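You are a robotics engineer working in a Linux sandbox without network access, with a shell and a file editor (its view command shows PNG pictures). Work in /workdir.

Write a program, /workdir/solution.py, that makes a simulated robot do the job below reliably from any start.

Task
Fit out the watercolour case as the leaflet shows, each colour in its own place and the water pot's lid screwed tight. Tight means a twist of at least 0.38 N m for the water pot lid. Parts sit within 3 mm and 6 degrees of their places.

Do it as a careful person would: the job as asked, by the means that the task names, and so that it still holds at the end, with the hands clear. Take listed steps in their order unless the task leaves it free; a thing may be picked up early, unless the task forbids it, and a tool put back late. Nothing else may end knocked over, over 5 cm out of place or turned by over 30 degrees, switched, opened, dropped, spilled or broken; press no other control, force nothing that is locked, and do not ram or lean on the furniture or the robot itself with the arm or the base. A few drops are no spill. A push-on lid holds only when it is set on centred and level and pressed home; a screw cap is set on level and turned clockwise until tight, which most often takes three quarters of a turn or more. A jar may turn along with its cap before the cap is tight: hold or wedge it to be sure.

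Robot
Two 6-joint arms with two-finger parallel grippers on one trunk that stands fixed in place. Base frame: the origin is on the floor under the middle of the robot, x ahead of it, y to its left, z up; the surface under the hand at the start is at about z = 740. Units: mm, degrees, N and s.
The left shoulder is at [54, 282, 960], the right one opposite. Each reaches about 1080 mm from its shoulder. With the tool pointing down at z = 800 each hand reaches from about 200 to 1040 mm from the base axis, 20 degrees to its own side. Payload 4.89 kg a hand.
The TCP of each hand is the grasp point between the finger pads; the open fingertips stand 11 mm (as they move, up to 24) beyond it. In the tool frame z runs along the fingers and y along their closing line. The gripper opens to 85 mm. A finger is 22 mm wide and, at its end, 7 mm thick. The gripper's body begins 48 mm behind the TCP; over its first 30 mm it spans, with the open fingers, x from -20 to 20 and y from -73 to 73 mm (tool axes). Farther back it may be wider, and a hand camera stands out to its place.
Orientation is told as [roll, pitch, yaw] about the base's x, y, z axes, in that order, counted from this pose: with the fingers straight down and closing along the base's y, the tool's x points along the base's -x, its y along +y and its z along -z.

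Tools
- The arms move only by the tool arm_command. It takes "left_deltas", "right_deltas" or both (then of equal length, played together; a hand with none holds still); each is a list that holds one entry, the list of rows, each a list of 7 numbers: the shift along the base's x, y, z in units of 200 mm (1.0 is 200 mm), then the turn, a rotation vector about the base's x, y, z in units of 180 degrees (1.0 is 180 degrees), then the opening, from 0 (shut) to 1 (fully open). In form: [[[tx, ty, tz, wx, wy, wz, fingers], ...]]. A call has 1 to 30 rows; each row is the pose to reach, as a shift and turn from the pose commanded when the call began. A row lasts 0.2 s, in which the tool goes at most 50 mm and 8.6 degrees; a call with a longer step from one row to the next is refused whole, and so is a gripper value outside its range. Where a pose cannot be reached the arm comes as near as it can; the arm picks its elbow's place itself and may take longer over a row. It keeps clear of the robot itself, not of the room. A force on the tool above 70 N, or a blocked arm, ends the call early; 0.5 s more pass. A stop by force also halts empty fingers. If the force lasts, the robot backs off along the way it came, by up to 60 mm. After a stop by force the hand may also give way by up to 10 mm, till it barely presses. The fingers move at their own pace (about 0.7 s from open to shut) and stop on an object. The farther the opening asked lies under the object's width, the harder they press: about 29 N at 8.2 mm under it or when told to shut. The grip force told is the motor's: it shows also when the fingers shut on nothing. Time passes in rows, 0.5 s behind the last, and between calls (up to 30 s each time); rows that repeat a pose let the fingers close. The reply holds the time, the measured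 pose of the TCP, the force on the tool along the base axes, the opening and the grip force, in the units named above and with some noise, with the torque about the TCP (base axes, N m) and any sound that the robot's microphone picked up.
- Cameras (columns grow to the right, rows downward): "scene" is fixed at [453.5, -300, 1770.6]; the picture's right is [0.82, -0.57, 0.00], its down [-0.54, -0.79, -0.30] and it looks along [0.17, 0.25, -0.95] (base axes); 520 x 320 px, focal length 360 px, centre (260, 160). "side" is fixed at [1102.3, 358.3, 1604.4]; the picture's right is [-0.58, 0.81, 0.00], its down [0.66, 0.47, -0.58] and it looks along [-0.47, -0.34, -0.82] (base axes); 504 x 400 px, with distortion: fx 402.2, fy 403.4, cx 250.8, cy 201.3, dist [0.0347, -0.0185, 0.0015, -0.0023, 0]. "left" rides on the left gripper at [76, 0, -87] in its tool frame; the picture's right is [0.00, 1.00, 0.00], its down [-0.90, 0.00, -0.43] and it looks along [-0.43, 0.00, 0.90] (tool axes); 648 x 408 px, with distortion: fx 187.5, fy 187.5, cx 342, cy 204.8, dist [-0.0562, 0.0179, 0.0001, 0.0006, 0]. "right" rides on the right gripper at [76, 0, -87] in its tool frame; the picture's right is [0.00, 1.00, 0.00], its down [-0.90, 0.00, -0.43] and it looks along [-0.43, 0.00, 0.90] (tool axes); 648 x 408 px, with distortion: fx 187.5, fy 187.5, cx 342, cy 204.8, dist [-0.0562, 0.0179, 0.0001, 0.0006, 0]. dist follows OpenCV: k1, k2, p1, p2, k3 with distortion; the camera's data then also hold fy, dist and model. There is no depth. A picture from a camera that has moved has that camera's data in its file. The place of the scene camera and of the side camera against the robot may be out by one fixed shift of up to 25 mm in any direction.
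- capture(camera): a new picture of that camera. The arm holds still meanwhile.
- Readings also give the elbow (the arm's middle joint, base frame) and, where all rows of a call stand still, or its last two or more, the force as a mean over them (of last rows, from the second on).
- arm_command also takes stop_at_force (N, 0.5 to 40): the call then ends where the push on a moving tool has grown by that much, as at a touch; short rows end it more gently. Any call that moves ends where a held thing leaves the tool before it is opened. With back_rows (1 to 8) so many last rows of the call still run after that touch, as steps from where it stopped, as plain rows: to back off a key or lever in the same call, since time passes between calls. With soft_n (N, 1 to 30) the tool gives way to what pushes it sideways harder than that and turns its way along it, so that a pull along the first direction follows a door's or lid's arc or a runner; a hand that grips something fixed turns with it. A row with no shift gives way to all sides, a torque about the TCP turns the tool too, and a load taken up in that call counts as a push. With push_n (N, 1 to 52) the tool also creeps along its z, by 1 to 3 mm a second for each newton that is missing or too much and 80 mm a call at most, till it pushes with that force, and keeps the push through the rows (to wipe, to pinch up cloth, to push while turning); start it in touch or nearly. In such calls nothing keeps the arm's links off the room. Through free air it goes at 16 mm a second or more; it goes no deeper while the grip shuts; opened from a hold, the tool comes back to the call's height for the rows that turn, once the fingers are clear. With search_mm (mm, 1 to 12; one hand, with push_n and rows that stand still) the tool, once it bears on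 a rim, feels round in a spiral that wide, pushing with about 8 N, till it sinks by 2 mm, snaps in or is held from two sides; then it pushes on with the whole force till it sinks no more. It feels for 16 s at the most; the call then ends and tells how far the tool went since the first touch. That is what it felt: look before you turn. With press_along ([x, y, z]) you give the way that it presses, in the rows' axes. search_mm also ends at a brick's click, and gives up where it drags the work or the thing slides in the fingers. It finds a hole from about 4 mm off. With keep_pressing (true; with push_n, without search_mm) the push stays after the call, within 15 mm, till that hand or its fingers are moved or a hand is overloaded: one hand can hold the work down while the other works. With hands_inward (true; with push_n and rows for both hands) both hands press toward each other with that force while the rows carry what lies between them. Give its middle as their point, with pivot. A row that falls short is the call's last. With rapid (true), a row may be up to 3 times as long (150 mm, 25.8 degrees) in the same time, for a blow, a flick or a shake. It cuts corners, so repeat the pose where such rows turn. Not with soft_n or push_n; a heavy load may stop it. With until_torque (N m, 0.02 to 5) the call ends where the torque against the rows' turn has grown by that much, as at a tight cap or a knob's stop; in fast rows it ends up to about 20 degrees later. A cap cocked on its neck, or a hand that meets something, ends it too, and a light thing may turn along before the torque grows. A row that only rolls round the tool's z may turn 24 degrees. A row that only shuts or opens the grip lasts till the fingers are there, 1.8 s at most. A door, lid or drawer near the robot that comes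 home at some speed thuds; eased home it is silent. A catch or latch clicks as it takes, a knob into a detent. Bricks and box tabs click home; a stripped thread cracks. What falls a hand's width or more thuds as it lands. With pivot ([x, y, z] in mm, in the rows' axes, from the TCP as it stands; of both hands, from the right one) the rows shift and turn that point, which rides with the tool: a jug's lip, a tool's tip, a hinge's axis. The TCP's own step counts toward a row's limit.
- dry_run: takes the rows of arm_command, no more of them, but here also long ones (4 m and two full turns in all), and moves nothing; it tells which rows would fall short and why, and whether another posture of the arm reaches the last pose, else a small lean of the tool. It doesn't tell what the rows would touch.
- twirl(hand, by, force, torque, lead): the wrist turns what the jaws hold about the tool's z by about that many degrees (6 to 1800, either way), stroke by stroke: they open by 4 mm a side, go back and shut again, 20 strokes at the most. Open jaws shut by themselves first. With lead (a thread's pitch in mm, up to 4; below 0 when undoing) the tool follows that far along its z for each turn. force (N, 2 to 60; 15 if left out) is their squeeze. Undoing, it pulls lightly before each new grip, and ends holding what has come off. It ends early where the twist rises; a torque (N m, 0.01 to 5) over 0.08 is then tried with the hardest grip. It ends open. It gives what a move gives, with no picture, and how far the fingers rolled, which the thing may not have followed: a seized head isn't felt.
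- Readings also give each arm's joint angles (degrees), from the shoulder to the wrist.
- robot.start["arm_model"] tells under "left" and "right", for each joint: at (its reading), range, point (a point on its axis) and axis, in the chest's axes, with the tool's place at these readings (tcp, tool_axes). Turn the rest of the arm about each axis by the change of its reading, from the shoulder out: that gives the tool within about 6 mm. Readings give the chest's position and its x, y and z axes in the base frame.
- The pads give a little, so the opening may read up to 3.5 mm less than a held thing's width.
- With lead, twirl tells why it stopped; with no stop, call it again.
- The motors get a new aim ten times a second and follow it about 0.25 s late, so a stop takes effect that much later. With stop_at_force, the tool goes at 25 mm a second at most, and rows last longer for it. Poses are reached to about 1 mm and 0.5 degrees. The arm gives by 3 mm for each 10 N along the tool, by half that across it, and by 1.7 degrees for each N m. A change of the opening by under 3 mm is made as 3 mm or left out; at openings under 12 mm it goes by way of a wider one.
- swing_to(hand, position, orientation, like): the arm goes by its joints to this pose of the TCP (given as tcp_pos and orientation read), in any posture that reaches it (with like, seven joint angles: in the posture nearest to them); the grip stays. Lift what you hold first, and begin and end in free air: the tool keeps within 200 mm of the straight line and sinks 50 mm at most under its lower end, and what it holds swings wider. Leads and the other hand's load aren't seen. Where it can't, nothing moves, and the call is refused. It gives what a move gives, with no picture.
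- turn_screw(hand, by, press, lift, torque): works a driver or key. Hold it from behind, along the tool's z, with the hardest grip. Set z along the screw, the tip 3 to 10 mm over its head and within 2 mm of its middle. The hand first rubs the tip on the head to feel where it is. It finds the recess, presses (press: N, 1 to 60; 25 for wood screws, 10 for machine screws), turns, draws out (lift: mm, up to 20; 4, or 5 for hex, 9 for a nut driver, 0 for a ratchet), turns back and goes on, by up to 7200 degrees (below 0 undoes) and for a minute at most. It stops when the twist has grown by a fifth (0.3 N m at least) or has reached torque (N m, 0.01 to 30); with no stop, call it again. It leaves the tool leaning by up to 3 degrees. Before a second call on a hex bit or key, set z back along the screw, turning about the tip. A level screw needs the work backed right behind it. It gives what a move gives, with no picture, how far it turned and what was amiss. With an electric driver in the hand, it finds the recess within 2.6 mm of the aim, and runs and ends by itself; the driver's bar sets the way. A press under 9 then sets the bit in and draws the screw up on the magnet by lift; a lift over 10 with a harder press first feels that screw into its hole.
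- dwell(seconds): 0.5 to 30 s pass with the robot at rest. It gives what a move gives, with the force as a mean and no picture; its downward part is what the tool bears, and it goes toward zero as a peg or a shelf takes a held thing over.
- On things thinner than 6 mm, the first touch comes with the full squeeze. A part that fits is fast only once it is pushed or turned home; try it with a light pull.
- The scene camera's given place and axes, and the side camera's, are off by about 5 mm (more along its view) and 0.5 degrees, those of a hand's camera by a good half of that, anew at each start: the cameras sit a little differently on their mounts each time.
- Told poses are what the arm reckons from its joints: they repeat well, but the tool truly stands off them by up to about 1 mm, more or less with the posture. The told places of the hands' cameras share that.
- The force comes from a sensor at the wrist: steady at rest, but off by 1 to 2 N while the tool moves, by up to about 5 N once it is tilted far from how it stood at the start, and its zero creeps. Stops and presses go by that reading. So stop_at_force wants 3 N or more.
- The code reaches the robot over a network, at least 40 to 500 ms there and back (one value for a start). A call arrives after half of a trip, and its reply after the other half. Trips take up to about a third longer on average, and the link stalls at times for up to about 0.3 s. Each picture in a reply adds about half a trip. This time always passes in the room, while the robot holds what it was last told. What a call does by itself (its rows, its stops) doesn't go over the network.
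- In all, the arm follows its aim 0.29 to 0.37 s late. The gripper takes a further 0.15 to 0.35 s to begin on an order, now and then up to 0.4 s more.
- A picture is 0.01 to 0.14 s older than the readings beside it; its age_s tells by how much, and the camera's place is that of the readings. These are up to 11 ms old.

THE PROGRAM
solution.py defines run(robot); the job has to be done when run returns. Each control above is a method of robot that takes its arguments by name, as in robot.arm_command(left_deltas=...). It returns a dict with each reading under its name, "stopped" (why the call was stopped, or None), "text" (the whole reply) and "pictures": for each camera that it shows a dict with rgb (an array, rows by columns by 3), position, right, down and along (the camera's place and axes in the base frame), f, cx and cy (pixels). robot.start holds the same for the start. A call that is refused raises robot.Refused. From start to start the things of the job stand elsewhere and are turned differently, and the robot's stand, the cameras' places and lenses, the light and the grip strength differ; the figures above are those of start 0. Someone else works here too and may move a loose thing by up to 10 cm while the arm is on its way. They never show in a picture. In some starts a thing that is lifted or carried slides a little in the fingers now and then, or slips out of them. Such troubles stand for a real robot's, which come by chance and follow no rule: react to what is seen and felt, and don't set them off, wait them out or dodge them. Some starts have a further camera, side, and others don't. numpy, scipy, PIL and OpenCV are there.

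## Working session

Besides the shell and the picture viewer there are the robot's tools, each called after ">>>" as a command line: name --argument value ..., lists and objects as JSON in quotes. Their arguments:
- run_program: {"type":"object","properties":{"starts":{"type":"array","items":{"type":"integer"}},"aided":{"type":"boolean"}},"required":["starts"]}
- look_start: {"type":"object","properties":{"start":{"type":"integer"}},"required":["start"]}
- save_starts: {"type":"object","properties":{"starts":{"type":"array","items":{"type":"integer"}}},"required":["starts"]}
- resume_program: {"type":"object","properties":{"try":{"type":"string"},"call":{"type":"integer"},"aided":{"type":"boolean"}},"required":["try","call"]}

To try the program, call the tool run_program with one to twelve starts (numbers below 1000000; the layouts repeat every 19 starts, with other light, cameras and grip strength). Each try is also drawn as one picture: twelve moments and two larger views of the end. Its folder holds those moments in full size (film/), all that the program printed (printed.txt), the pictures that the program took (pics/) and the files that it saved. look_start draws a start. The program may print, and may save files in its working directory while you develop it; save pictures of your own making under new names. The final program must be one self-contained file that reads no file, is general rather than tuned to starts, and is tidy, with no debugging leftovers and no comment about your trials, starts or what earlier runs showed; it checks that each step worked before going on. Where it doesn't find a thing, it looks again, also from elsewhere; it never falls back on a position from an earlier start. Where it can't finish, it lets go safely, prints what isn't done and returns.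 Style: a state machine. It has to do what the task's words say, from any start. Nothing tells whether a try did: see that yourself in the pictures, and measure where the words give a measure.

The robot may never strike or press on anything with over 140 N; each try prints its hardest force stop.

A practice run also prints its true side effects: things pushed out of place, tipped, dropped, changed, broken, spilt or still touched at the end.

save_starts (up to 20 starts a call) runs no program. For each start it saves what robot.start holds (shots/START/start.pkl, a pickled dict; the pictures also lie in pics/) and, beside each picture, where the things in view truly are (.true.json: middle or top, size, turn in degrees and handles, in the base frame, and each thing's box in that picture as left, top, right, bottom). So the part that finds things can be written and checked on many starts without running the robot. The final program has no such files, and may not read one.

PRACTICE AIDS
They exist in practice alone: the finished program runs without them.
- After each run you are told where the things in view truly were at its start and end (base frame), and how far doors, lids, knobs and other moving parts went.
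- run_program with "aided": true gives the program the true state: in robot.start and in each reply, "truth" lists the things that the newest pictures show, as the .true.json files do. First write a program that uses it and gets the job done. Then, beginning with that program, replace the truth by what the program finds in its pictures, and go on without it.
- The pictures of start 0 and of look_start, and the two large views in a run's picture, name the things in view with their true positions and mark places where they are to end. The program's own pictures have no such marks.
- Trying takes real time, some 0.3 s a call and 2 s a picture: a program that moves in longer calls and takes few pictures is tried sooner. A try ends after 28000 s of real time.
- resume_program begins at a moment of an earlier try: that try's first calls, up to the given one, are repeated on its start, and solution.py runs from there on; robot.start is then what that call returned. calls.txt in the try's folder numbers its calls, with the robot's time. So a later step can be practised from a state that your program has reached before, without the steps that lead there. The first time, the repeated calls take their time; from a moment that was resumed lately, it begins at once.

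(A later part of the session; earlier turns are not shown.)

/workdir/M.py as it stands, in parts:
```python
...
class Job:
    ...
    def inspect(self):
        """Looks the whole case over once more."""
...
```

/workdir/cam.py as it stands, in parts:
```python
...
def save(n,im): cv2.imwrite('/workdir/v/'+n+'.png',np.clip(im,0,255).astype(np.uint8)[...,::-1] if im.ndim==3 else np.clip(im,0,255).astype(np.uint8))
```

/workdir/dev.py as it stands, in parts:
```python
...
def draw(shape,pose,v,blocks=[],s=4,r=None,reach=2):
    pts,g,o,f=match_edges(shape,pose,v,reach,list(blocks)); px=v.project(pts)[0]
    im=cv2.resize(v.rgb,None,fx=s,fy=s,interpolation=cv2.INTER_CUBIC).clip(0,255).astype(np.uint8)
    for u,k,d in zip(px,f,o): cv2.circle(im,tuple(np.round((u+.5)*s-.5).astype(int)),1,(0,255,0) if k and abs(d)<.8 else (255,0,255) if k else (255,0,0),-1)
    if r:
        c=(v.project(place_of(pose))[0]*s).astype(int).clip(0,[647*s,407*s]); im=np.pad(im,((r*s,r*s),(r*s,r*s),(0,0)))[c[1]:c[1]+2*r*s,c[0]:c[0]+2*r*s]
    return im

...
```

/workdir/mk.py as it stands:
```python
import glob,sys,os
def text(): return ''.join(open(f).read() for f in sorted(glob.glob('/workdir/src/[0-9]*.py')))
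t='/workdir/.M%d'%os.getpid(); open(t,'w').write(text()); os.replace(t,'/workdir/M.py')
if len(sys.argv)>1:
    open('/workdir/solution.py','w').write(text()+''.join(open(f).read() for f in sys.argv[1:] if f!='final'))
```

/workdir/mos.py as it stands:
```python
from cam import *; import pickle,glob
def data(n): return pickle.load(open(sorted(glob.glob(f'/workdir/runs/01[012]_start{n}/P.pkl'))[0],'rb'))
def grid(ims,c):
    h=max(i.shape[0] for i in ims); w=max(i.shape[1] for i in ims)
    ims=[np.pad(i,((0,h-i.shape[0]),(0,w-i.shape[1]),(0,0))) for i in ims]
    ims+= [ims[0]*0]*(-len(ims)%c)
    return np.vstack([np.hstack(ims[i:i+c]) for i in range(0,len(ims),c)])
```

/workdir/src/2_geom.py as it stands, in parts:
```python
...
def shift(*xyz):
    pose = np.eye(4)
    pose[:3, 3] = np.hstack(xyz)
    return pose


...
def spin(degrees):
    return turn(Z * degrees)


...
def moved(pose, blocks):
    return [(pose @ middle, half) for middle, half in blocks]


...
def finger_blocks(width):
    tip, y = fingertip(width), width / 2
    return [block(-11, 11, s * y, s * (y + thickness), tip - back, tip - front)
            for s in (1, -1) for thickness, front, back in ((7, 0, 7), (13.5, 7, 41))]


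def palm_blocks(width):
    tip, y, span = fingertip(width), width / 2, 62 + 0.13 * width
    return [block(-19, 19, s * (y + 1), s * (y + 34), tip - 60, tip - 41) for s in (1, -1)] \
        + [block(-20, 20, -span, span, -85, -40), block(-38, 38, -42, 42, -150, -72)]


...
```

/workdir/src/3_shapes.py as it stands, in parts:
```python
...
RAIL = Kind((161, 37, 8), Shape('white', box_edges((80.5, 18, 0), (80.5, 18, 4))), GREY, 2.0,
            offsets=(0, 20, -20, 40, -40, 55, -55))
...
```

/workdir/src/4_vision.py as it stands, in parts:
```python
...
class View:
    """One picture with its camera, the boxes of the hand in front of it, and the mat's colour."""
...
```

```bash
cd /workdir && cat src/9_job*; cat dev.py
```

```text
# ---------------------------------------------------------------- the job

MOST_SETBACKS, MOST_TRIES, MOST_SEARCHES = 40, 14, 4
TIGHT = 0.55


class Job:
    """The state machine: each state is a method that gives the next state, or None at the end."""

    def __init__(self, robot):
        self.arms = self.left, self.right = Arm(robot, 'left'), Arm(robot, 'right')
        self.scene = self.part = self.plan = self.clamp = self.lost_at = None
        self.holding = False
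        self.setbacks = self.searches = self.inspections = 0

    def run(self):
        state = self.set_up
        while state:
            try:
                state = state()
            except Setback as setback:
                print(f'Setback{f" with the {self.part.step.name}" if self.part else ""}: {setback}')
                self.setbacks += 1
                if self.setbacks > MOST_SETBACKS + 3:
                    break
                state = self.recover if self.scene else self.set_up
        undone = [part.step.name for part in self.scene.parts if not part.seated] if self.scene else ['everything']
        print(f'Not done: {", ".join(undone)}.' if undone else 'The case is fitted out.')

    # ------------------------------------------------------------ moving about

    def move(self, arm, goal, extra=()):
        """Takes an arm to a goal, with what it holds and round all that is known."""
        carrying = self.holding and arm is self.plan.arm
        load = carry(inverse(self.plan.grip.pose), skin(self.part.kind.body, 12.0)) if carrying else ()
        obstacles = self.scene.obstacles(but=self.part if self.holding else None, extra=extra)
        arm.go(*route(arm, goal, self.scene.station[2, 3], obstacles, load))

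    def park(self, arm):
        place = shift(480, 520 * arm.side, 1050) @ DOWN
        if distance(arm.aim, place) > 10:
            self.move(arm, place) if self.scene else arm.go(place)

    def travel(self, arm, goal):
        self.park(self.right if arm is self.left else self.left)
        self.move(arm, goal)

    def tour(self, arm, points, height):
        """Pictures of points, which are given in the station's frame."""
        views = []
        arm.opening = FULL_OPENING
        for x, y in points:
            tool = vantage(arm, carry(self.scene.station, [x, y, 0]), height, self.scene.obstacles())
            if tool is not None:
                self.travel(arm, tool)
                views.append(arm.look())
        return views

    def sweep(self, arm, height=210, offset=0):
        """Pictures of an arm's half of the table."""
        rows = [(-110, y) for y in (60, 190, 320, 450)] + [(60, y) for y in (450, 320, 190, 60)]
        return self.tour(arm, [(x + offset / 2, arm.side * (y - offset)) for x, y in rows], height)

    def views_of(self, pose, reach, height):
        """Pictures from round a place."""
        x, y, _ = place_of(inverse(self.scene.station) @ pose)
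        arm = min(self.arms, key=lambda a: np.linalg.norm(a.shoulder - place_of(pose)))
        return self.tour(arm, [(min(x + reach * i, 90), y + 1.2 * reach * j)
                               for i, j in ((-1, -1), (-1, 1), (1, 1), (1, -1))], height)

    # ------------------------------------------------------------ finding things

    def find_case(self, arm):
        views = []
        for x, y in ((560, 150), (620, -40), (700, 60)):
            arm.go(shift(x, y * arm.side, 1150 + 0.5 * (x - 560)) @ DOWN @ shift(-CAMERA_AT))
            views.append(arm.look())
            for guess in itertools.islice(spot(CASE, views, (350, 1050, -500, 500), MAT_HEIGHT, range(-180, 180, 4), 3), 3):
                case, share = fit(CASE, guess, views, [20, 20, 6, 0.01, 0.01, 5], reaches=(5, 4, 3, 2, 2))
                if share > 0.4:
                    return put_at(case, [*case[:2, 3], MAT_HEIGHT])
        raise Setback('the case is not in sight')

    def study_case(self, arm, case):
        """Calibrates the arm's camera on the case and notes the mat's colour; gives the case and the pictures."""
        views, s = [], arm.side
        for x, y, z, heading, lean in ((-50, 20, 200, 0, (0, 0)), (-20, 60, 200, -100, (0, 0)), (-20, -20, 200, 70, (0, 0)),
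                                       (-130, 40, 180, -20, (0, -25)), (-40, 140, 200, 0, (-25 * s, 0))):
            arm.go(arm.drawn_in(shift(place_of(case) + [x, y * s, z]) @ turn([*lean, 0]) @ spin(heading * s)
                                @ DOWN @ shift(-CAMERA_AT)))
            views.append(arm.look())
        case, arm.mount, share = calibrate(case, views)
        if share < 0.4:
            raise Setback('the case was not seen clearly')
        mat = carry(case, [[x, s * y, 0] for x in range(-160, 80, 12) for y in range(170, 410, 12)])
        arm.wood = np.median(np.vstack([sample(view.rgb, view.project(mat[view.sees(mat)])[0]) for view in views]), 0)
        for view in views:
            view.wood = arm.wood
        return case, views

    def set_up(self):
        self.scene, views = None, []
        self.park(self.right)
        case = self.find_case(self.left)
        for arm in self.arms:
            if self.scene:
                self.park(self.left)
            case, pictures = self.study_case(arm, case)
            self.scene = self.scene or Scene(case)
            views += pictures + self.sweep(arm)
        self.scene.survey(views)
        return self.choose

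    def seek(self):
        """Looks for what is missing: round where it was lost, else over the whole table, each time from elsewhere."""
        self.searches += 1
        if self.lost_at is not None:
            views, self.lost_at = self.views_of(self.lost_at, 55, 200), None
        else:
            height, offset = ((190, 40), (160, -20), (220, 65))[self.searches % 3]
            views = [view for arm in self.arms for view in self.sweep(arm, height, offset)]
        self.scene.follow_case(self.scene.best_views(views, self.scene.case))
        self.scene.survey(views)
        return self.choose

    # ------------------------------------------------------------ taking a part

    def next_part(self):
        """The leaflet's next part; but before any pan is seated, all pans are to show their colour."""
        loose = [part for part in self.scene.parts if not part.seated]
        doubtful = [part for part in loose if part.pose is not None and part.is_doubtful()]
        return doubtful[0] if doubtful and loose[0].kind is PAN else loose[0]

    def choose(self):
        if all(part.seated for part in self.scene.parts):
            return self.inspect
        self.part = part = self.next_part()
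        missing = any(other.pose is None for other in self.scene.parts)
        if (missing and self.searches < 2) or ((part.pose is None or part.is_miscast()) and self.searches < MOST_SEARCHES):
            return self.seek
        part.tries += 1
        return self.finish if part.pose is None or part.tries > MOST_TRIES else self.look

    def make_plan(self):
        part, planner = self.part, Planner(self.scene, self.arms, self.part)
        self.plan = (not part.is_doubtful() and planner.direct(part.pose)) or planner.detour(part.pose)
        if not self.plan:
            self.scene.refute(part)
            raise Setback('no way to take it')
        return self.plan.arm, part.pose @ self.plan.grip.pose @ shift(-HOVER * Z)

    def look(self):
        """Measures the part from beside and from above the place of the grip."""
        part, scene = self.part, self.scene
        arm, hover = self.make_plan()
        arm.opening, obstacles, views = self.plan.grip.opening, scene.obstacles(), []
        asides = sorted((shift(30 * Z) @ hover @ shift(0, y, 0) for y in (75, -75)), key=lambda tool: distance(tool, arm.aim))
        asides += [shift(30 * Z) @ hover @ shift(x, 0, 0) for x in (-70, 50)] + [shift(-60, 0, 40) @ hover]
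        asides = (arm.drawn_in(tool) for tool in asides)
        for tool in [*itertools.islice((t for t in asides if arm.reaches(t) and arm.room(t, obstacles, 15) >= 15), 1), hover]:
            self.travel(arm, tool)
            views.append(arm.look())
        sighting = scene.sight(part, part.pose, views)
        if sighting.share < LEAST_SHARE + 0.07:
            scene.refute(part)
            self.lost_at = hover
            raise Setback('it is not where it was seen')
        part.take(sighting)
        scene.deal_colours()
        if part is not self.next_part():
            return self.choose
        if part.is_blank() and tilt_of(part.pose) < 8 and Planner(scene, self.arms, part).peep(part.pose):
            return self.peep
        taker, start = self.make_plan()
        return self.take if taker is arm and distance(start, hover) < 15 and angle_apart(start, hover) < 25 else self.choose

    def peep(self):
        """Tells a pan of white paint from one that lies upside down."""
        pan = self.part
        arm, tool = Planner(self.scene, self.arms, pan).peep(pan.pose)
        self.travel(arm, tool)
        view = arm.look()
        pose, share = fit(PAN.shape, pan.pose, [view], [1, 1, 0.01, 0.01, 0.01, 2], reaches=(6, 4, 3))
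        if share > 0.2:
            pan.take_shadow(rim_shadow(pose, view))
            self.scene.deal_colours()
        return self.choose

    def holds(self):
        arm, grip, kind = self.plan.arm, self.plan.grip, self.part.kind
        return arm.squeeze > 1.5 and -kind.give < arm.width - grip.width < 2.5

    def take(self):
        part, (arm, grip, _, _) = self.part, self.plan
        tool = part.pose @ grip.pose
        arm.opening = grip.opening
        arm.go(tool @ shift((10 - HOVER) * Z))
        if arm.feel(tool, 16, 2.5, 6) and np.linalg.norm(place_of(tool - arm.pose)) > 2:
            arm.withdraw(-35 * tool[:3, 2])
            raise Setback('the fingers met something')
        arm.set_jaws(grip.width - part.kind.squeeze)
        if not self.holds():
            self.let_go(arm, grip.opening)
            raise Setback('the grip missed')
        self.holding = True
        arm.withdraw(40 * Z)
        return self.bring

    def let_go(self, arm, opening):
        arm.set_jaws(opening)
        self.holding = False
        arm.withdraw(HOVER * Z)

    # ------------------------------------------------------------ putting it down

    def bring(self):
        """Takes the part over its target; over a seat, looks at the case and at how the part sits in the hand."""
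        part, scene, (arm, grip, target, seats) = self.part, self.scene, self.plan
        self.travel(arm, shift(25 * Z) @ target @ grip.pose)
        if not self.holds():
            raise Setback('it left the fingers')
        if not seats:
            return self.lay
        part.pose, view = arm.pose @ inverse(grip.pose), arm.look()
        if not scene.follow_case([view]):
            raise Setback('the case is not where it was')
        if part.kind is LID:
            scene.refresh(scene.of_kind(POT)[0], [view])
        grip = grip._replace(pose=inverse(held_pose(part, arm.pose, view)) @ arm.pose)
        self.plan = Plan(arm, grip, Planner(scene, self.arms, part).seat_for(arm, grip), True)
        if self.plan.target is None:
            raise Setback('it slid too far in the fingers')
        if np.linalg.norm(place_of(shift(25 * Z) @ self.plan.target @ grip.pose - arm.pose)) > 12:
            part.tries += 1
            return self.bring if part.tries <= MOST_TRIES else self.recover
        return self.start_lid if part.kind is LID else self.seat

    def lower(self, depth):
        """Lowers the part on its target till it touches; gives how far above the target it then is."""
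        arm, grip, target, _ = self.plan
        tool = target @ grip.pose
        arm.go(shift(18 * Z) @ tool)
        arm.feel(shift(-depth * Z) @ tool, 8 + depth, 1, 4)
        return arm.pose[2, 3] - tool[2, 3]

    def lay(self):
        part, (arm, grip, target, _) = self.part, self.plan
        self.lower(3)
        part.pose = lying_flat(part.kind, target, [self.scene.station[2, 3]])
        self.let_go(arm, grip.width + RELEASE_GAP)
        return self.choose

    def seat(self):
        part, (arm, grip, target, _) = self.part, self.plan
        height = self.lower(3)
        if height > 2:
            arm.press([arm.aim] * 3, 8, search_mm=4)
            height = arm.pose[2, 3] - (target @ grip.pose)[2, 3]
        part.pose = target
        self.let_go(arm, grip.width + RELEASE_GAP)
        return self.check

    def check(self):
        """Makes sure that the part lies in its seat."""
        part, scene, arm = self.part, self.scene, self.plan.arm
        views = [arm.look()]
        if not scene.is_seated(part, views):
            views += self.views_of(part.pose, 40, 170)
            if not scene.is_seated(part, views):
                self.lost_at = part.pose
                scene.survey(views)
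                raise Setback('it does not lie in its seat')
        scene.note_seated(part)
        self.searches = 0
        return self.choose

    # ------------------------------------------------------------ the lid

    def start_lid(self):
        """Turns the lid on the pot in its ring till it has sunk into the thread, so that the pot hangs on it."""
        arm, grip, target, _ = self.plan
        if abs(self.lower(4)) > 3.5:
            arm.withdraw(25 * Z)
            raise Setback('it did not come to rest on the pot')
        rest = arm.pose[2, 3]
        for _ in range(3):
            start = arm.aim
            arm.press([start @ spin(yaw) for yaw in np.arange(7.5, 211, 7.5)], 10)
            if rest - arm.pose[2, 3] > 3:
                break
            arm.set_jaws(grip.opening)
            arm.go(start)
            arm.set_jaws(grip.width - LID.squeeze)
        else:
            arm.withdraw(25 * Z)
            raise Setback('it does not find the thread')
        self.part = self.scene.join_lid_and_pot(arm.pose @ inverse(grip.pose))
        self.plan = Plan(arm, grip._replace(pose=inverse(self.part.pose) @ arm.pose), None, False)
        arm.withdraw(60 * Z)
        return self.clamp_pot

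    def hand_blocks(self, arm):
        return moved(arm.aim, palm_blocks(FULL_OPENING) + HOUSING + moved(inverse(self.plan.grip.pose), SHUT_POT.body))

    def clamp_pot(self):
        """The left hand takes the pot that hangs from the right."""
        left, right, grip = self.left, self.right, self.plan.grip
        left.opening = 56
        clamp = plan_clamp(Planner(self.scene, self.arms, self.part), left, right, grip)
        if not clamp:
            raise Setback('no room for both hands')
        tool = clamp.pot @ grip.pose
        self.travel(right, spin_about(tool, np.mean(clamp.headings) - heading_of(tool)))
        self.move(left, clamp.holder @ shift(-100 * Z), self.hand_blocks(right))
        self.clamp = clamp
        if left.feel(clamp.holder, 30, 3, 6):
            raise Setback('the left fingers met something')
        left.set_jaws(0)
        if not 32 < left.width < 41:
            raise Setback('the pot does not hang on its lid')
        return self.tighten

    def tighten(self):
        """Turns the lid stroke by stroke till the twist is well over what counts as tight."""
        arm, (first, last) = self.right, self.clamp.headings
        place = place_of(arm.aim) + 2.5 * Z
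        for stroke in range(16):
            begin, end = (shift(place - min(1.5, 0.25 * stroke) * Z) @ spin(yaw) @ DOWN for yaw in (first, last))
            arm.set_jaws(50)
            arm.go(begin)
            arm.set_jaws(0)
            slack = arm.twist
            if arm.play(arm.line(begin, end, 45, 5) + [end], until_torque=0.15):
                while abs(arm.twist - slack) < TIGHT and wrap(heading_of(arm.aim) - last) > 0:
                    arm.play([arm.aim @ spin(2)] * 2)
                if abs(arm.twist - slack) >= TIGHT:
                    self.part.is_tight = True
                    return self.hand_back
        raise Setback('the lid does not get tight')

    def unclamp(self):
        self.left.set_jaws(56)
        self.left.withdraw(-100 * self.left.aim[:3, 2])
        self.clamp = None
        self.move(self.left, shift(480, 520, 1050) @ DOWN, self.hand_blocks(self.right))

    def hand_back(self):
        """The right hand takes the shut pot over, to put it back into its ring."""
        arm, clamp = self.right, self.clamp
        arm.set_jaws(50)
        arm.go(put_at(spin(np.mean(clamp.headings)) @ DOWN, place_of(arm.aim)))
        arm.set_jaws(0)
        grip = self.plan.grip._replace(pose=inverse(clamp.pot) @ arm.pose)
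        self.plan = Plan(arm, grip, Planner(self.scene, self.arms, self.part).seat_for(arm, grip), True)
        self.unclamp()
        if self.plan.target is None:
            raise Setback('no way back to the ring')
        return self.bring

    # ------------------------------------------------------------ setbacks and the end

    def recover(self):
        """Lays down what is still held, or notes where it was lost."""
        if self.clamp:
            self.right.set_jaws(0)
            self.unclamp()
        if self.holding:
            part, (arm, grip, _, _) = self.part, self.plan
            arm.play([arm.aim])
            part.pose = arm.pose @ inverse(grip.pose)
            if self.holds():
                planner = Planner(self.scene, self.arms, part)
                rests = itertools.chain.from_iterable(planner.rests(arm, grip, roll) for roll in (0, 90, -90, 180))
                self.plan = Plan(arm, grip, next(rests, [None])[0], False)
                if self.plan.target is not None and self.setbacks <= MOST_SETBACKS + 1:
                    return self.bring
                arm.feel(shift(-200 * Z) @ arm.aim, 200, 3, 4)
            self.lost_at, part.pose = part.pose, None
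            self.let_go(arm, grip.opening)
        return self.choose if self.setbacks < MOST_SETBACKS else self.finish

    def inspect(self):
        """Looks the whole case over once more."""
        self.part, self.inspections = None, self.inspections + 1
        views = self.views_of(self.scene.case, 55, 180)
        self.scene.follow_case(views)
        for part in self.scene.parts:
            part.seated = self.scene.is_seated(part, self.scene.best_views(views, part.pose))
        if all(part.seated for part in self.scene.parts) or self.inspections > 2:
            return self.finish
        self.scene.survey(views)
        return self.choose

    def finish(self):
        for arm in self.arms:
            self.park(arm)
        return None


def run(robot):
    Job(robot).run()
import os,pickle,glob,time; os.system('python /workdir/mk.py')
from M import *
from mos import data,grid,save
np.set_printoptions(precision=2,suppress=True,linewidth=160)
NS=[int(f.split('start')[1].split('/')[0]) for f in sorted(glob.glob('/workdir/runs/01[01]_*/P.pkl'))]
def toolpose(p):
    T=shift(p['tcp']); T[:3,:3]=Rotation.from_euler('xyz',p['ori'],degrees=True).as_matrix()@np.diag([-1,1,-1.]); return T
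def view(p,m=np.eye(4),w=85,wood=np.array([175,135,97.])): return View(p,m,moved(toolpose(p),finger_blocks(w)+palm_blocks(w)),wood)
def matcol(case,V):
    pts=carry(case,[[x,y,0] for x in range(-160,80,12) for y in [*range(-400,-170,12),*range(180,410,12)]]); return np.median(np.vstack([sample(v.rgb,v.project(pts[v.sees(pts)])[0]) for v in V]),0)
def truth(P): return list({(t['name'],tuple(t['centre'])):t for p in P for t in (p['truth'] or [])}.values())
def draw(shape,pose,v,blocks=[],s=4,r=None,reach=2):
    pts,g,o,f=match_edges(shape,pose,v,reach,list(blocks)); px=v.project(pts)[0]
    im=cv2.resize(v.rgb,None,fx=s,fy=s,interpolation=cv2.INTER_CUBIC).clip(0,255).astype(np.uint8)
    for u,k,d in zip(px,f,o): cv2.circle(im,tuple(np.round((u+.5)*s-.5).astype(int)),1,(0,255,0) if k and abs(d)<.8 else (255,0,255) if k else (255,0,0),-1)
    if r:
        c=(v.project(place_of(pose))[0]*s).astype(int).clip(0,[647*s,407*s]); im=np.pad(im,((r*s,r*s),(r*s,r*s),(0,0)))[c[1]:c[1]+2*r*s,c[0]:c[0]+2*r*s]
    return im

def wire(v,blocks,s=1,im=None,col=(0,255,0)):
    if im is None: im=cv2.resize(v.rgb,None,fx=s,fy=s,interpolation=cv2.INTER_CUBIC).clip(0,255).astype(np.uint8)
    for b in blocks:
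        C=corners(*b)
        for i in range(8):
            for k in(1,2,4):
                if not i&k:
                    px,ok=v.project(C[i]+np.linspace(0,1,30)[:,None]*(C[i|k]-C[i]))
                    for u in px[ok]: cv2.circle(im,tuple(np.round((u+.5)*s-.5).astype(int)),0 if s<2 else 1,col,-1)
    return im
```

```bash
cd /workdir && ls runs/012_start0 | head -20; wc runs/012_start*/log.txt; cut -c1-230 runs/012_start0/log.txt | sed -n 1,25p | cut -c1-150; grep -n -v '#' runs/012_start0/log.txt | cut -c1-220 | sed -n 1,75p
```

```text
V.pkl
calls.txt
film
film.png
log.txt
pics
printed.txt
solution.py
  1049  16337  92674 runs/012_start0/log.txt
   222   3146  18293 runs/012_start2/log.txt
  1271  19483 110967 total
   0.0 set_up None cpu0
   2.3    #1 r 8  o85 [479.3, -520.0, 1050.0] [0.1, -0.1, 0.3] F [0.1, 0.4, 0.0] T [-0.04, 0.02, -0.02] w 85.3 0.1  
   4.1    #2 l 5  o85 [635.7, 150.1, 1063.3] [0.0, 0.0, 0.1] F [0.3, -0.5, -0.4] T [0.08, 0.02, -0.01] w 85.3 0.0  
   4.1    #3 pic left
   7.5    #4 l 9  o85 [791.4, -39.4, 862.2] [0.0, 0.0, -0.1] F [-0.4, -0.2, 0.6] T [0.04, -0.04, 0.01] w 85.3 0.1  
   7.5    #5 pic left
  11.1    #6 l 14  o85 [732.0, -74.1, 861.9] [0.0, -0.1, -100.0] F [0.3, -0.1, 0.5] T [0.02, 0.04, -0.01] w 85.3 0.1  
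  11.1    #7 pic left
  15.8    #8 l 19  o85 [765.8, -17.0, 862.1] [0.1, -0.2, 46.7] F [-0.1, -1.1, 0.5] T [0.16, -0.05, -0.01] w 85.3 0.1  
  17.3    #9 l 4  o85 [771.0, -7.8, 862.1] [0.1, -0.2, 70.0] F [0.2, -0.6, 0.4] T [0.07, 0.02, 0.01] w 85.3 0.1  
  17.3    #10 pic left
  20.7    #11 l 13  o85 [736.4, -45.7, 879.9] [9.2, -23.6, -21.8] F [0.6, 0.3, -1.0] T [-0.05, 0.01, 0.0] w 85.3 0.0  
  20.7    #12 pic left
  23.0    #13 l 7  o85 [800.8, 43.9, 870.6] [-25.1, 0.0, 0.1] F [0.0, -0.7, 0.7] T [0.11, -0.02, 0.0] w 85.3 0.0  
  23.0    #14 pic left
  25.4    #15 l 5  o85 [710.4, -0.7, 872.2] [0.0, -0.1, 0.2] F [0.4, -0.1, 0.0] T [0.02, 0.04, 0.0] w 85.3 0.1  
  25.4    #16 pic left
  27.1    #17 l 4  o85 [709.8, 129.5, 872.3] [-0.1, -0.1, -0.3] F [0.1, -0.6, 0.7] T [0.09, -0.02, -0.01] w 85.3 0.1  
  27.1    #18 pic left
  28.7    #19 l 4  o85 [709.5, 259.6, 872.4] [-0.1, -0.2, -0.3] F [-0.3, -0.5, 0.1] T [0.09, -0.07, 0.0] w 85.3 0.0  
  28.7    #20 pic left
  30.4    #21 l 4  o85 [708.1, 389.5, 871.8] [-0.1, -0.1, -0.3] F [-0.1, -0.7, -0.1] T [0.1, -0.03, 0.0] w 85.3 0.0  
  30.4    #22 pic left
  32.2    #23 l 5  o85 [877.5, 390.1, 872.2] [-0.1, -0.1, -0.3] F [-0.3, 0.4, 0.3] T [-0.06, -0.04, 0.0] w 85.3 0.0  
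  32.2    #24 pic left
1:   0.0 set_up None cpu0
60:  75.5   case (765.1 -59.8 749.2|t0.0 y0.4) mounts [array([-1.2, -0.4,  5.1]), array([ 1.4, -0.1, -5.5])]
61:  75.5      back rail (630.7 -345.2 753.2|t0.0 y90.1) 0.75 
62:  75.5      front rail (700.8 -345.0 753.2|t0.0 y90.1) 0.64 
63:  75.5      white pan (835.7 185.2 756.2|t0.0 y51.5) 0.54 blank
64:  75.5      yellow pan (665.5 285.9 756.2|t0.0 y30.6) 0.56 
65:  75.5      orange pan (789.5 123.4 756.2|t0.0 y14.6) 0.52 
66:  75.5      red pan (674.4 196.4 756.2|t0.0 y72.9) 0.53 
67:  75.5      pink pan (590.8 304.3 756.2|t0.0 y144.7) 0.66 
68:  75.5      purple pan (648.2 365.6 756.2|t0.0 y-0.3) 0.65 
69:  75.5      blue pan (712.9 262.2 756.2|t0.0 y159.4) 0.67 
70:  75.5      teal pan (571.6 193.8 749.7|t90.0 y170.1) 0.49 blank
71:  75.5      green pan (583.3 257.1 752.8|t25.8 y105.8) 0.61 
72:  75.5      beige pan (707.6 354.5 756.2|t0.0 y30.2) 0.55 
73:  75.5      brown pan (805.7 308.9 756.2|t0.0 y11.2) 0.64 
74:  75.5      black pan (819.5 355.9 756.2|t0.0 y68.1) 0.69 
75:  75.5      sponge (830.3 -260.0 759.2|t0.0 y0.1) 0.68 
76:  75.5      dish (834.5 -445.9 756.7|t0.0 y106.7) 0.69 
77:  75.5      water pot (810.6 -367.4 770.2|t0.0 y2.2) 0.84 
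78:  75.5      lid (773.7 -286.3 755.7|t0.0 y2.9) 0.70 
79:  75.5      brush (621.4 -38.0 762.9|t0.0 y-89.7) 0.87 
80:  75.5 look back rail cpu12
85:  91.2   SETBACK it is not where it was seen
86:  91.2 recover back rail cpu12
87:  91.2 seek back rail cpu12
96: 100.2   case (765.9 -60.8 749.2|t0.0 y-0.0) mounts [array([-1.2, -0.4,  5.1]), array([ 1.4, -0.1, -5.5])]
97: 100.2      back rail (656.4 -412.7 753.2|t0.0 y89.9) 0.63 
98: 100.2      front rail (700.8 -349.3 753.2|t0.0 y90.0) 0.69 
99: 100.2      white pan (835.7 185.2 756.2|t0.0 y51.5) 0.54 blank
100: 100.2      yellow pan (665.5 285.9 756.2|t0.0 y30.6) 0.56 
101: 100.2      orange pan (789.5 123.4 756.2|t0.0 y14.6) 0.52 
102: 100.2      red pan (674.4 196.4 756.2|t0.0 y72.9) 0.53 
103: 100.2      pink pan (590.8 304.3 756.2|t0.0 y144.7) 0.66 
104: 100.2      purple pan (648.2 365.6 756.2|t0.0 y-0.3) 0.65 
105: 100.2      blue pan (712.9 262.2 756.2|t0.0 y159.4) 0.67 
106: 100.2      teal pan (571.6 193.8 749.7|t90.0 y170.1) 0.49 blank
107: 100.2      green pan (583.3 257.1 752.8|t25.8 y105.8) 0.61 
108: 100.2      beige pan (707.6 354.5 756.2|t0.0 y30.2) 0.55 
109: 100.2      brown pan (805.7 308.9 756.2|t0.0 y11.2) 0.64 
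110: 100.2      black pan (819.5 355.9 756.2|t0.0 y68.1) 0.69 
111: 100.2      sponge (830.3 -260.0 759.2|t0.0 y0.1) 0.68 
112: 100.2      dish (834.5 -445.9 756.7|t0.0 y106.7) 0.69 
113: 100.2      water pot (810.6 -367.4 770.2|t0.0 y2.2) 0.84 
114: 100.2      lid (773.3 -286.7 755.7|t0.0 y8.6) 0.70 
115: 100.2      brush (621.4 -38.0 762.9|t0.0 y-89.7) 0.87 
116: 100.2 look back rail cpu14
121: 106.8   seen (656.2 -412.3 753.2|t0.0 y89.9) 0.85 TRUE pan rail e[ 0.2 -0.3  0.2] t0 y-90.0 plan right True (656.1 -452.3 774.0|t0.0 h89.9) > (810.9 -45.3 782.0|t0.0 h90.0) (np.float64(37.0), np.float64(51.0))
122: 106.8 take back rail cpu14
127: 114.8 bring back rail cpu14
130: 118.5   held [ 1.  -0.2  0. ] [ 0.  -0.  -0.1] TRUE pan rail e[ 0.5 -0.2  0.2] t0 y-90.0 case (765.4 -60.1 749.2|t0.0 y-0.0)
131: 118.5 seat back rail cpu14
134: 123.6   height -0.5
137: 127.1 check back rail cpu14
139: 127.1 look front rail cpu14
144: 132.0   seen (700.5 -319.3 753.2|t0.0 y90.1) 0.84  plan right True (700.5 -319.3 774.0|t0.0 h90.1) > (749.5 -4.6 782.0|t0.0 h90.0) (np.float64(37.0), np.float64(51.0))
145: 132.0 look front rail cpu14
150: 135.8   seen (700.4 -344.9 753.2|t0.0 y89.9) 0.73 TRUE pan rail e[0.4 0.1 0.2] t0 y-90.0 plan right True (700.4 -344.9 774.0|t0.0 h89.9) > (749.5 -4.6 782.0|t0.0 h90.0) (np.float64(37.0), np.float64(51.0))
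151: 135.8 look front rail cpu14
156: 139.7   seen (700.8 -319.5 753.2|t0.0 y90.0) 0.81  plan right True (700.8 -319.5 774.0|t0.0 h90.0) > (749.5 -4.6 782.0|t0.0 h90.0) (np.float64(37.0), np.float64(51.0))
157: 139.7 look front rail cpu14
162: 143.5   seen (700.8 -293.3 753.2|t0.0 y89.9) 0.73  plan right True (700.8 -293.3 774.0|t0.0 h89.9) > (749.5 -4.6 782.0|t0.0 h90.0) (np.float64(37.0), np.float64(51.0))
163: 143.5 look front rail cpu14
168: 147.3   seen (700.4 -267.7 753.2|t0.0 y90.1) 0.67  plan right True (700.4 -267.7 774.0|t0.0 h90.1) > (749.5 -4.6 782.0|t0.0 h90.0) (np.float64(37.0), np.float64(51.0))
169: 147.3 look front rail cpu15
174: 151.2   seen (700.6 -286.9 753.2|t0.0 y89.9) 0.62  plan right True (700.6 -286.9 774.0|t0.0 h89.9) > (749.5 -4.6 782.0|t0.0 h90.0) (np.float64(37.0), np.float64(51.0))
175: 151.2 look front rail cpu15
180: 155.1   seen (700.9 -287.2 753.2|t0.0 y89.9) 0.67  plan right True (700.9 -287.2 774.0|t0.0 h89.9) > (749.5 -4.6 782.0|t0.0 h90.0) (np.float64(37.0), np.float64(51.0))
181: 155.1 take front rail cpu15
186: 163.5 bring front rail cpu15
189: 166.6   held [ 1.  -0.3  0. ] [-0.  -0.  -0.2]  case (765.5 -59.8 749.2|t0.0 y0.1)
190: 166.6 seat front rail cpu15
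193: 171.2   height 0.8
196: 174.7 check front rail cpu15
198: 174.7 look white pan cpu15
204: 184.6   seen (836.6 186.5 756.2|t0.0 y52.9) 0.72 TRUE white paint pan e[-0.4  0.5  0.2] t0 y53.0 plan left False (833.3 189.0 779.5|t10.0 h-37.1) > (799.1 215.4 779.5|t10.0 h0.4) (np.float64(19.0), np.float64(33.0))
```

```bash
cd /workdir && export OMP_NUM_THREADS=1 && cat mos.py && cat > rv.py <<'E'
from dev import *
from PIL import Image
def load(run):
    V=pickle.load(open(f'/workdir/runs/{run}/V.pkl','rb')); out={}
    for e in V:
        f=glob.glob(f'/workdir/runs/{run}/pics/%03d_{e["hand"]}.png'%e['n'])
        if not f: continue
        p=dict(e['pic']); p['rgb']=np.array(Image.open(f[0]).convert('RGB'))
        e['view']=View(p,e['mount'],moved(e['tool'],finger_blocks(e['width'])+palm_blocks(e['width'])),e['wood']); out[e['n']]=e
    return out
E
python - <<'E'
from rv import *
V=load('012_start0'); print([(n,e['state'],e['part']) for n,e in V.items()][26:60])
ns=[n for n,e in V.items() if e['state']=='look' and 'rail' in e['part']][:8]
print(ns)
ims=[V[n]['view'].rgb for n in ns[:6]]
save('a',grid(ims,2)) if False else None
import inspect; print(inspect.signature(save))
cv2.imwrite('v/a.png',grid(ims,2)[...,::-1])
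E
```

```text
from cam import *; import pickle,glob
def data(n): return pickle.load(open(sorted(glob.glob(f'/workdir/runs/01[012]_start{n}/P.pkl'))[0],'rb'))
def grid(ims,c):
    h=max(i.shape[0] for i in ims); w=max(i.shape[1] for i in ims)
    ims=[np.pad(i,((0,h-i.shape[0]),(0,w-i.shape[1]),(0,0))) for i in ims]
    ims+= [ims[0]*0]*(-len(ims)%c)
    return np.vstack([np.hstack(ims[i:i+c]) for i in range(0,len(ims),c)])
[(300, 'bring', 'green pan'), (324, 'check', 'beige pan'), (334, 'bring', 'brown pan'), (353, 'bring', 'brown pan'), (377, 'check', 'black pan'), (494, 'look', 'lid'), (496, 'look', 'lid'), (598, 'bring', 'lid'), (646, 'bring', 'lid'), (654, 'look', 'lid'), (662, 'bring', 'lid')]
[60, 62, 72, 74, 89, 103, 105, 107]
(n, im)
```

View /workdir/v/a.png

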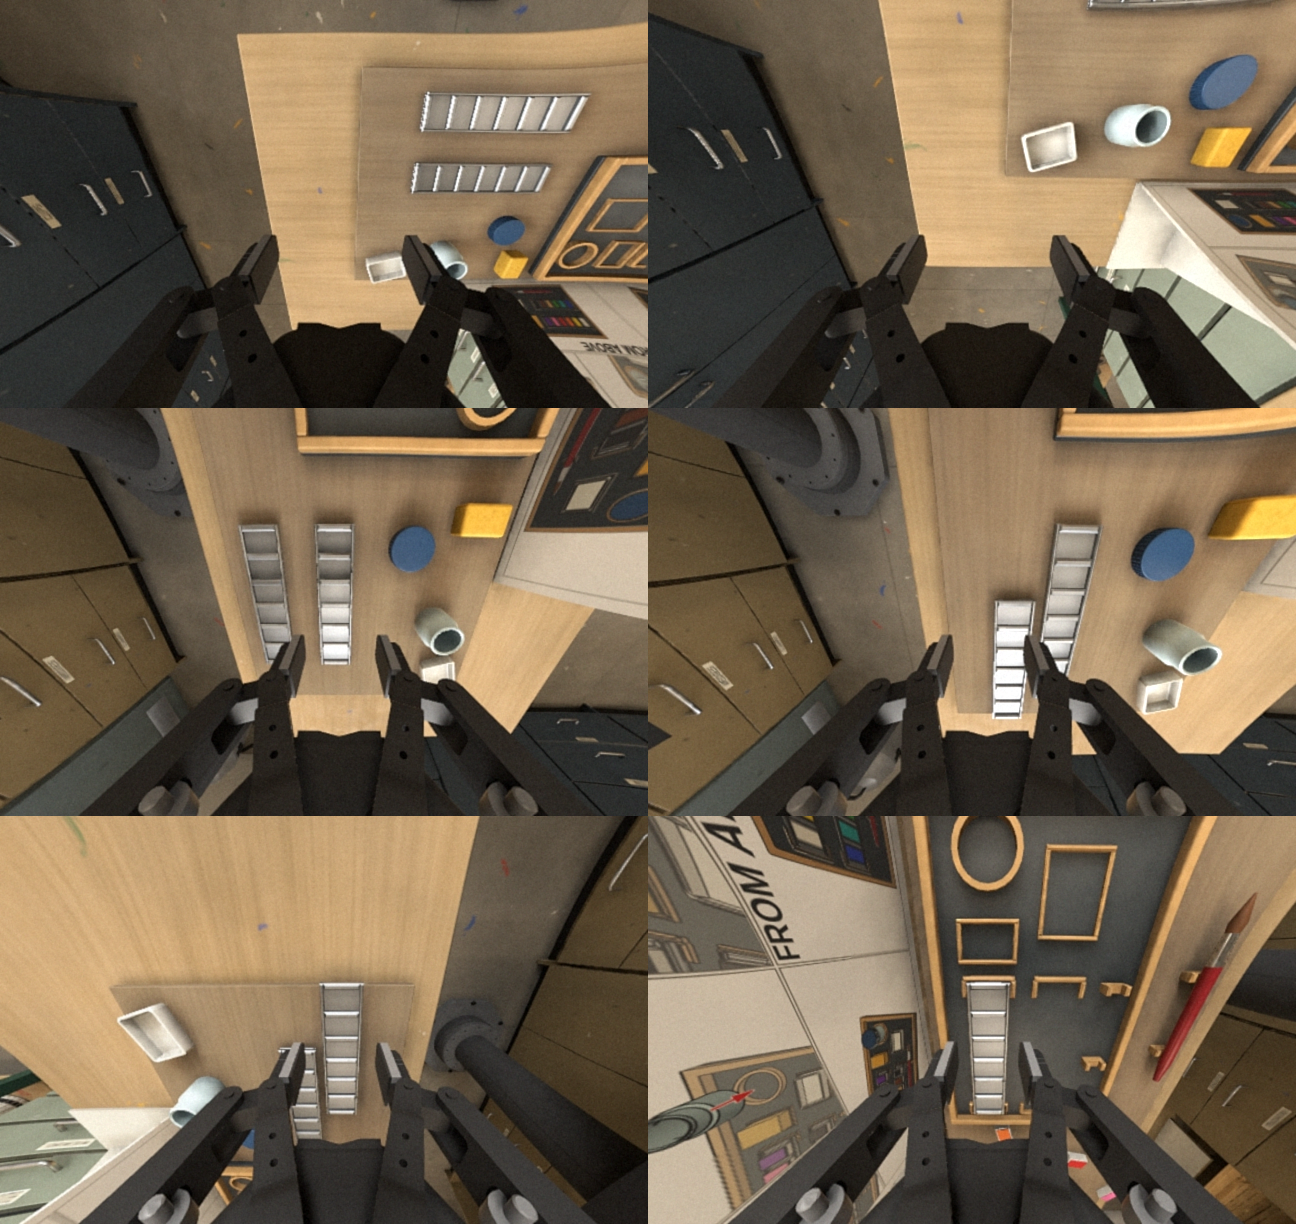

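```bash
cd /workdir && ls runs/012_start0/pics | grep png | head -12; ls runs/012_start0/pics | grep -c png; head -8 runs/012_start0/calls.txt | cut -c1-150; python - <<'E'
import pickle
V=pickle.load(open('/workdir/runs/012_start0/V.pkl','rb')); print(len(V),[ (e['n'],e['hand']) for e in V[:10]])
E
ls runs/012_start0/pics | grep png | tail -3
```

```text
000_left.png
000_right.png
000_scene.png
000_side.png
003_left.png
006_left.png
008_left.png
012_left.png
014_left.png
017_left.png
019_left.png
022_left.png
174
1 2.3 s arm_command
2 4.1 s arm_command
3 4.1 s capture
4 7.5 s arm_command
5 7.5 s capture
6 11.1 s arm_command
7 11.2 s capture
8 15.8 s arm_command
170 [(3, 'left'), (5, 'left'), (7, 'left'), (10, 'left'), (12, 'left'), (14, 'left'), (16, 'left'), (18, 'left'), (20, 'left'), (22, 'left')]
712_right.png
714_right.png
720_right.png
```

```bash
cd /workdir && export OMP_NUM_THREADS=1 && cat > rv.py <<'E'
from dev import *
from PIL import Image
class Lazy(dict):
    def __missing__(e,k):
        assert k=='view'
        p=dict(e['pic']); p['rgb']=np.array(Image.open(e['file']).convert('RGB'))
        return View(p,e['mount'],moved(e['tool'],finger_blocks(e['width'])+palm_blocks(e['width'])),e['wood'])
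def load(run):
    V=pickle.load(open(f'/workdir/runs/{run}/V.pkl','rb')); out={}
    fs=sorted((f for f in glob.glob(f'/workdir/runs/{run}/pics/*.png') if '/000_' not in f),key=lambda f:int(f.split('/')[-1].split('_')[0]))
    for e,f in zip(V,fs):
        assert e['hand'] in f; out[e['n']]=Lazy(e,file=f)
    return out
def show(ims,c=2,name='a'): cv2.imwrite(f'/workdir/v/{name}.png',grid(ims,c)[...,::-1])
def tpose(t):
    return t
E
python - <<'E'
from rv import *
V=load('012_start0')
ns=[n for n,e in V.items() if e['state']=='look' and 'front rail' in e['part']][:2]
print(ns, V[ns[0]]['truth'][:3])
ims=[]
for n in ns:
    v=V[n]['view']; T=shift(700,-345,753)@spin(90)
    ims.append(draw(RAIL.shape,T,v,s=3,r=110))
show(ims)
E
grep -v '#' runs/012_start2/log.txt | cut -c1-200 | sed -n '22,200p' | grep -v '     ' | head -60
```

```text
[87, 89] [{'name': 'watercolour case', 'centre': [765.0, -60.0, 760.0], 'size': [306.0, 184.0, 22.0], 'yaw': -90.0, 'tilt': 0, 'foot_top_z': [749.0, 771.0]}, {'name': 'pan rail', 'centre': [810.0, -4.0, 761.0], 'size': [161.0, 37.0, 8.0], 'yaw': -90.0, 'tilt': 0, 'foot_top_z': [757.0, 765.0]}, {'name': 'white paint pan', 'centre': [837.0, 186.0, 756.0], 'size': [19.0, 30.0, 14.0], 'yaw': 53.0, 'tilt': 0, 'foot_top_z': [749.0, 763.0]}]
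  79.2 look back rail cpu10
  92.6   seen (586.5 -361.8 753.4|t0.0 y96.6) 0.85 TRUE pan rail e[-0.5 -1.8  0.4] t0 y-83.0 plan right True (586.5 -361.8 774.2|t0.0 h-83.4) > (760.3 44.4 782.2|t0.0 h-90.1) (np.float64(37.0), np.flo
  92.6 take back rail cpu11
 101.1 bring back rail cpu11
 104.9   held [-0.   0.2  0. ] [ 0.  -0.   0.2] TRUE pan rail e[ 0.  -1.4  0.3] t0 y-90.0 case (715.3 -11.3 749.4|t0.0 y0.1)
 104.9 seat back rail cpu11
 109.9   height 0.2
 113.5 check back rail cpu11
 113.5 look front rail cpu11
 118.7   seen (649.6 -301.3 753.4|t0.0 y89.8) 0.81 TRUE pan rail e[-0.4 -6.3  0.4] t0 y-90.0 plan right True (649.8 -261.3 774.2|t0.0 h-90.2) > (699.1 84.1 782.2|t0.0 h-89.9) (np.float64(37.0), np.flo
 118.7 take front rail cpu11
 127.0 bring front rail cpu11
 130.4   held [-1.2  0.   0. ] [-0.   0.   0.1] TRUE pan rail e[ 0.2 -7.2  0.3] t0 y-90.0 case (714.7 -11.5 749.4|t0.0 y-0.1)
 130.4 seat front rail cpu11
 134.1   height 5.0
 141.9   SETBACK stopped in row 3 (right hand): it sank and bears again, or is held from two sides; the commanded pose is now the measured one
 141.9 recover front rail cpu11
 142.9 bring front rail cpu11
 150.7 lay front rail cpu11
 155.4   height -0.2
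 159.0 look front rail cpu11
 162.9   seen (580.4 -228.5 752.2|t2.6 y-89.9) 0.66 TRUE pan rail e[ 0.4 -1.5 -0.8] t0 y90.0 plan right True (580.5 -247.6 773.9|t2.6 h90.1) > (698.8 24.0 782.2|t0.0 h89.9) (np.float64(37.0), np.float
 162.9 look front rail cpu11
 167.3   seen (580.9 -229.2 753.4|t0.0 y-90.1) 0.69 TRUE pan rail e[ 0.9 -2.2  0.4] t0 y90.0 plan right True (580.9 -229.2 774.2|t0.0 h89.9) > (698.8 44.0 782.2|t0.0 h89.9) (np.float64(37.0), np.float
 167.3 look front rail cpu12
 171.5   seen (580.9 -202.8 753.4|t0.0 y-90.2) 0.71 TRUE pan rail e[ 0.9 24.2  0.4] t0 y90.0 plan right True (580.9 -202.8 774.2|t0.0 h89.8) > (698.8 44.0 782.2|t0.0 h89.9) (np.float64(37.0), np.float
 171.5 look front rail cpu12
 175.7   seen (580.1 -228.2 750.6|t1.7 y-90.0) 0.74 TRUE pan rail e[ 0.1 -1.2 -2.4] t0 y90.0 plan right True (580.1 -267.5 774.1|t1.7 h90.0) > (698.7 4.0 783.7|t0.0 h89.9) (np.float64(37.0), np.float6
 175.7 look front rail cpu12
 180.2   seen (580.9 -202.0 753.4|t0.0 y-90.1) 0.73  plan right True (580.9 -202.0 774.2|t0.0 h89.9) > (698.8 44.0 782.2|t0.0 h89.9) (np.float64(37.0), np.float64(51.0))
 180.2 look front rail cpu12
 184.6   seen (581.1 -176.9 753.4|t0.0 y-90.3) 0.63  plan right True (581.1 -176.9 774.2|t0.0 h89.7) > (698.8 44.0 782.2|t0.0 h89.9) (np.float64(37.0), np.float64(51.0))
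 184.6 look front rail cpu12
 188.8   seen (581.5 -151.3 753.4|t0.0 y-90.7) 0.56  plan right True (581.5 -151.3 774.2|t0.0 h89.3) > (698.8 44.0 782.2|t0.0 h89.9) (np.float64(37.0), np.float64(51.0))
 188.8 look front rail cpu13
 193.0   seen (581.1 -125.4 753.4|t0.0 y-90.3) 0.46  plan right True (581.1 -125.4 774.2|t0.0 h89.7) > (698.8 44.0 782.2|t0.0 h89.9) (np.float64(37.0), np.float64(51.0))
 193.0 look front rail cpu13
 197.2   seen (580.8 -125.0 754.2|t2.5 y-90.5) 0.48  plan right True (580.1 -125.6 775.0|t2.5 h89.5) > (698.8 44.0 782.2|t0.0 h89.9) (np.float64(37.0), np.float64(51.0))
 197.2 take front rail cpu13
 207.2   SETBACK the grip missed
 207.2 recover front rail cpu13
 207.2 look front rail cpu13
 211.0   seen (580.4 -150.6 753.4|t0.0 y-90.4) 0.46  plan right True (580.4 -150.6 774.2|t0.0 h89.6) > (698.8 44.0 782.2|t0.0 h89.9) (np.float64(37.0), np.float64(51.0))
 211.0 look front rail cpu13
 215.3   seen (580.6 -125.7 753.4|t0.0 y-90.2) 0.45  plan right True (580.6 -125.7 774.2|t0.0 h89.8) > (698.8 44.0 782.2|t0.0 h89.9) (np.float64(37.0), np.float64(51.0))
 215.3 look front rail cpu14
 219.5   seen (580.5 -150.8 753.4|t0.0 y-90.3) 0.44  plan right True (580.5 -150.8 774.2|t0.0 h89.7) > (698.8 44.0 782.2|t0.0 h89.9) (np.float64(37.0), np.float64(51.0))
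 219.5 look front rail cpu14
 223.8   seen (580.4 -176.5 753.4|t0.0 y-90.2) 0.51  plan right True (580.4 -176.5 774.2|t0.0 h89.8) > (698.8 44.0 782.2|t0.0 h89.9) (np.float64(37.0), np.float64(51.0))
 223.8 finish front rail cpu14
```

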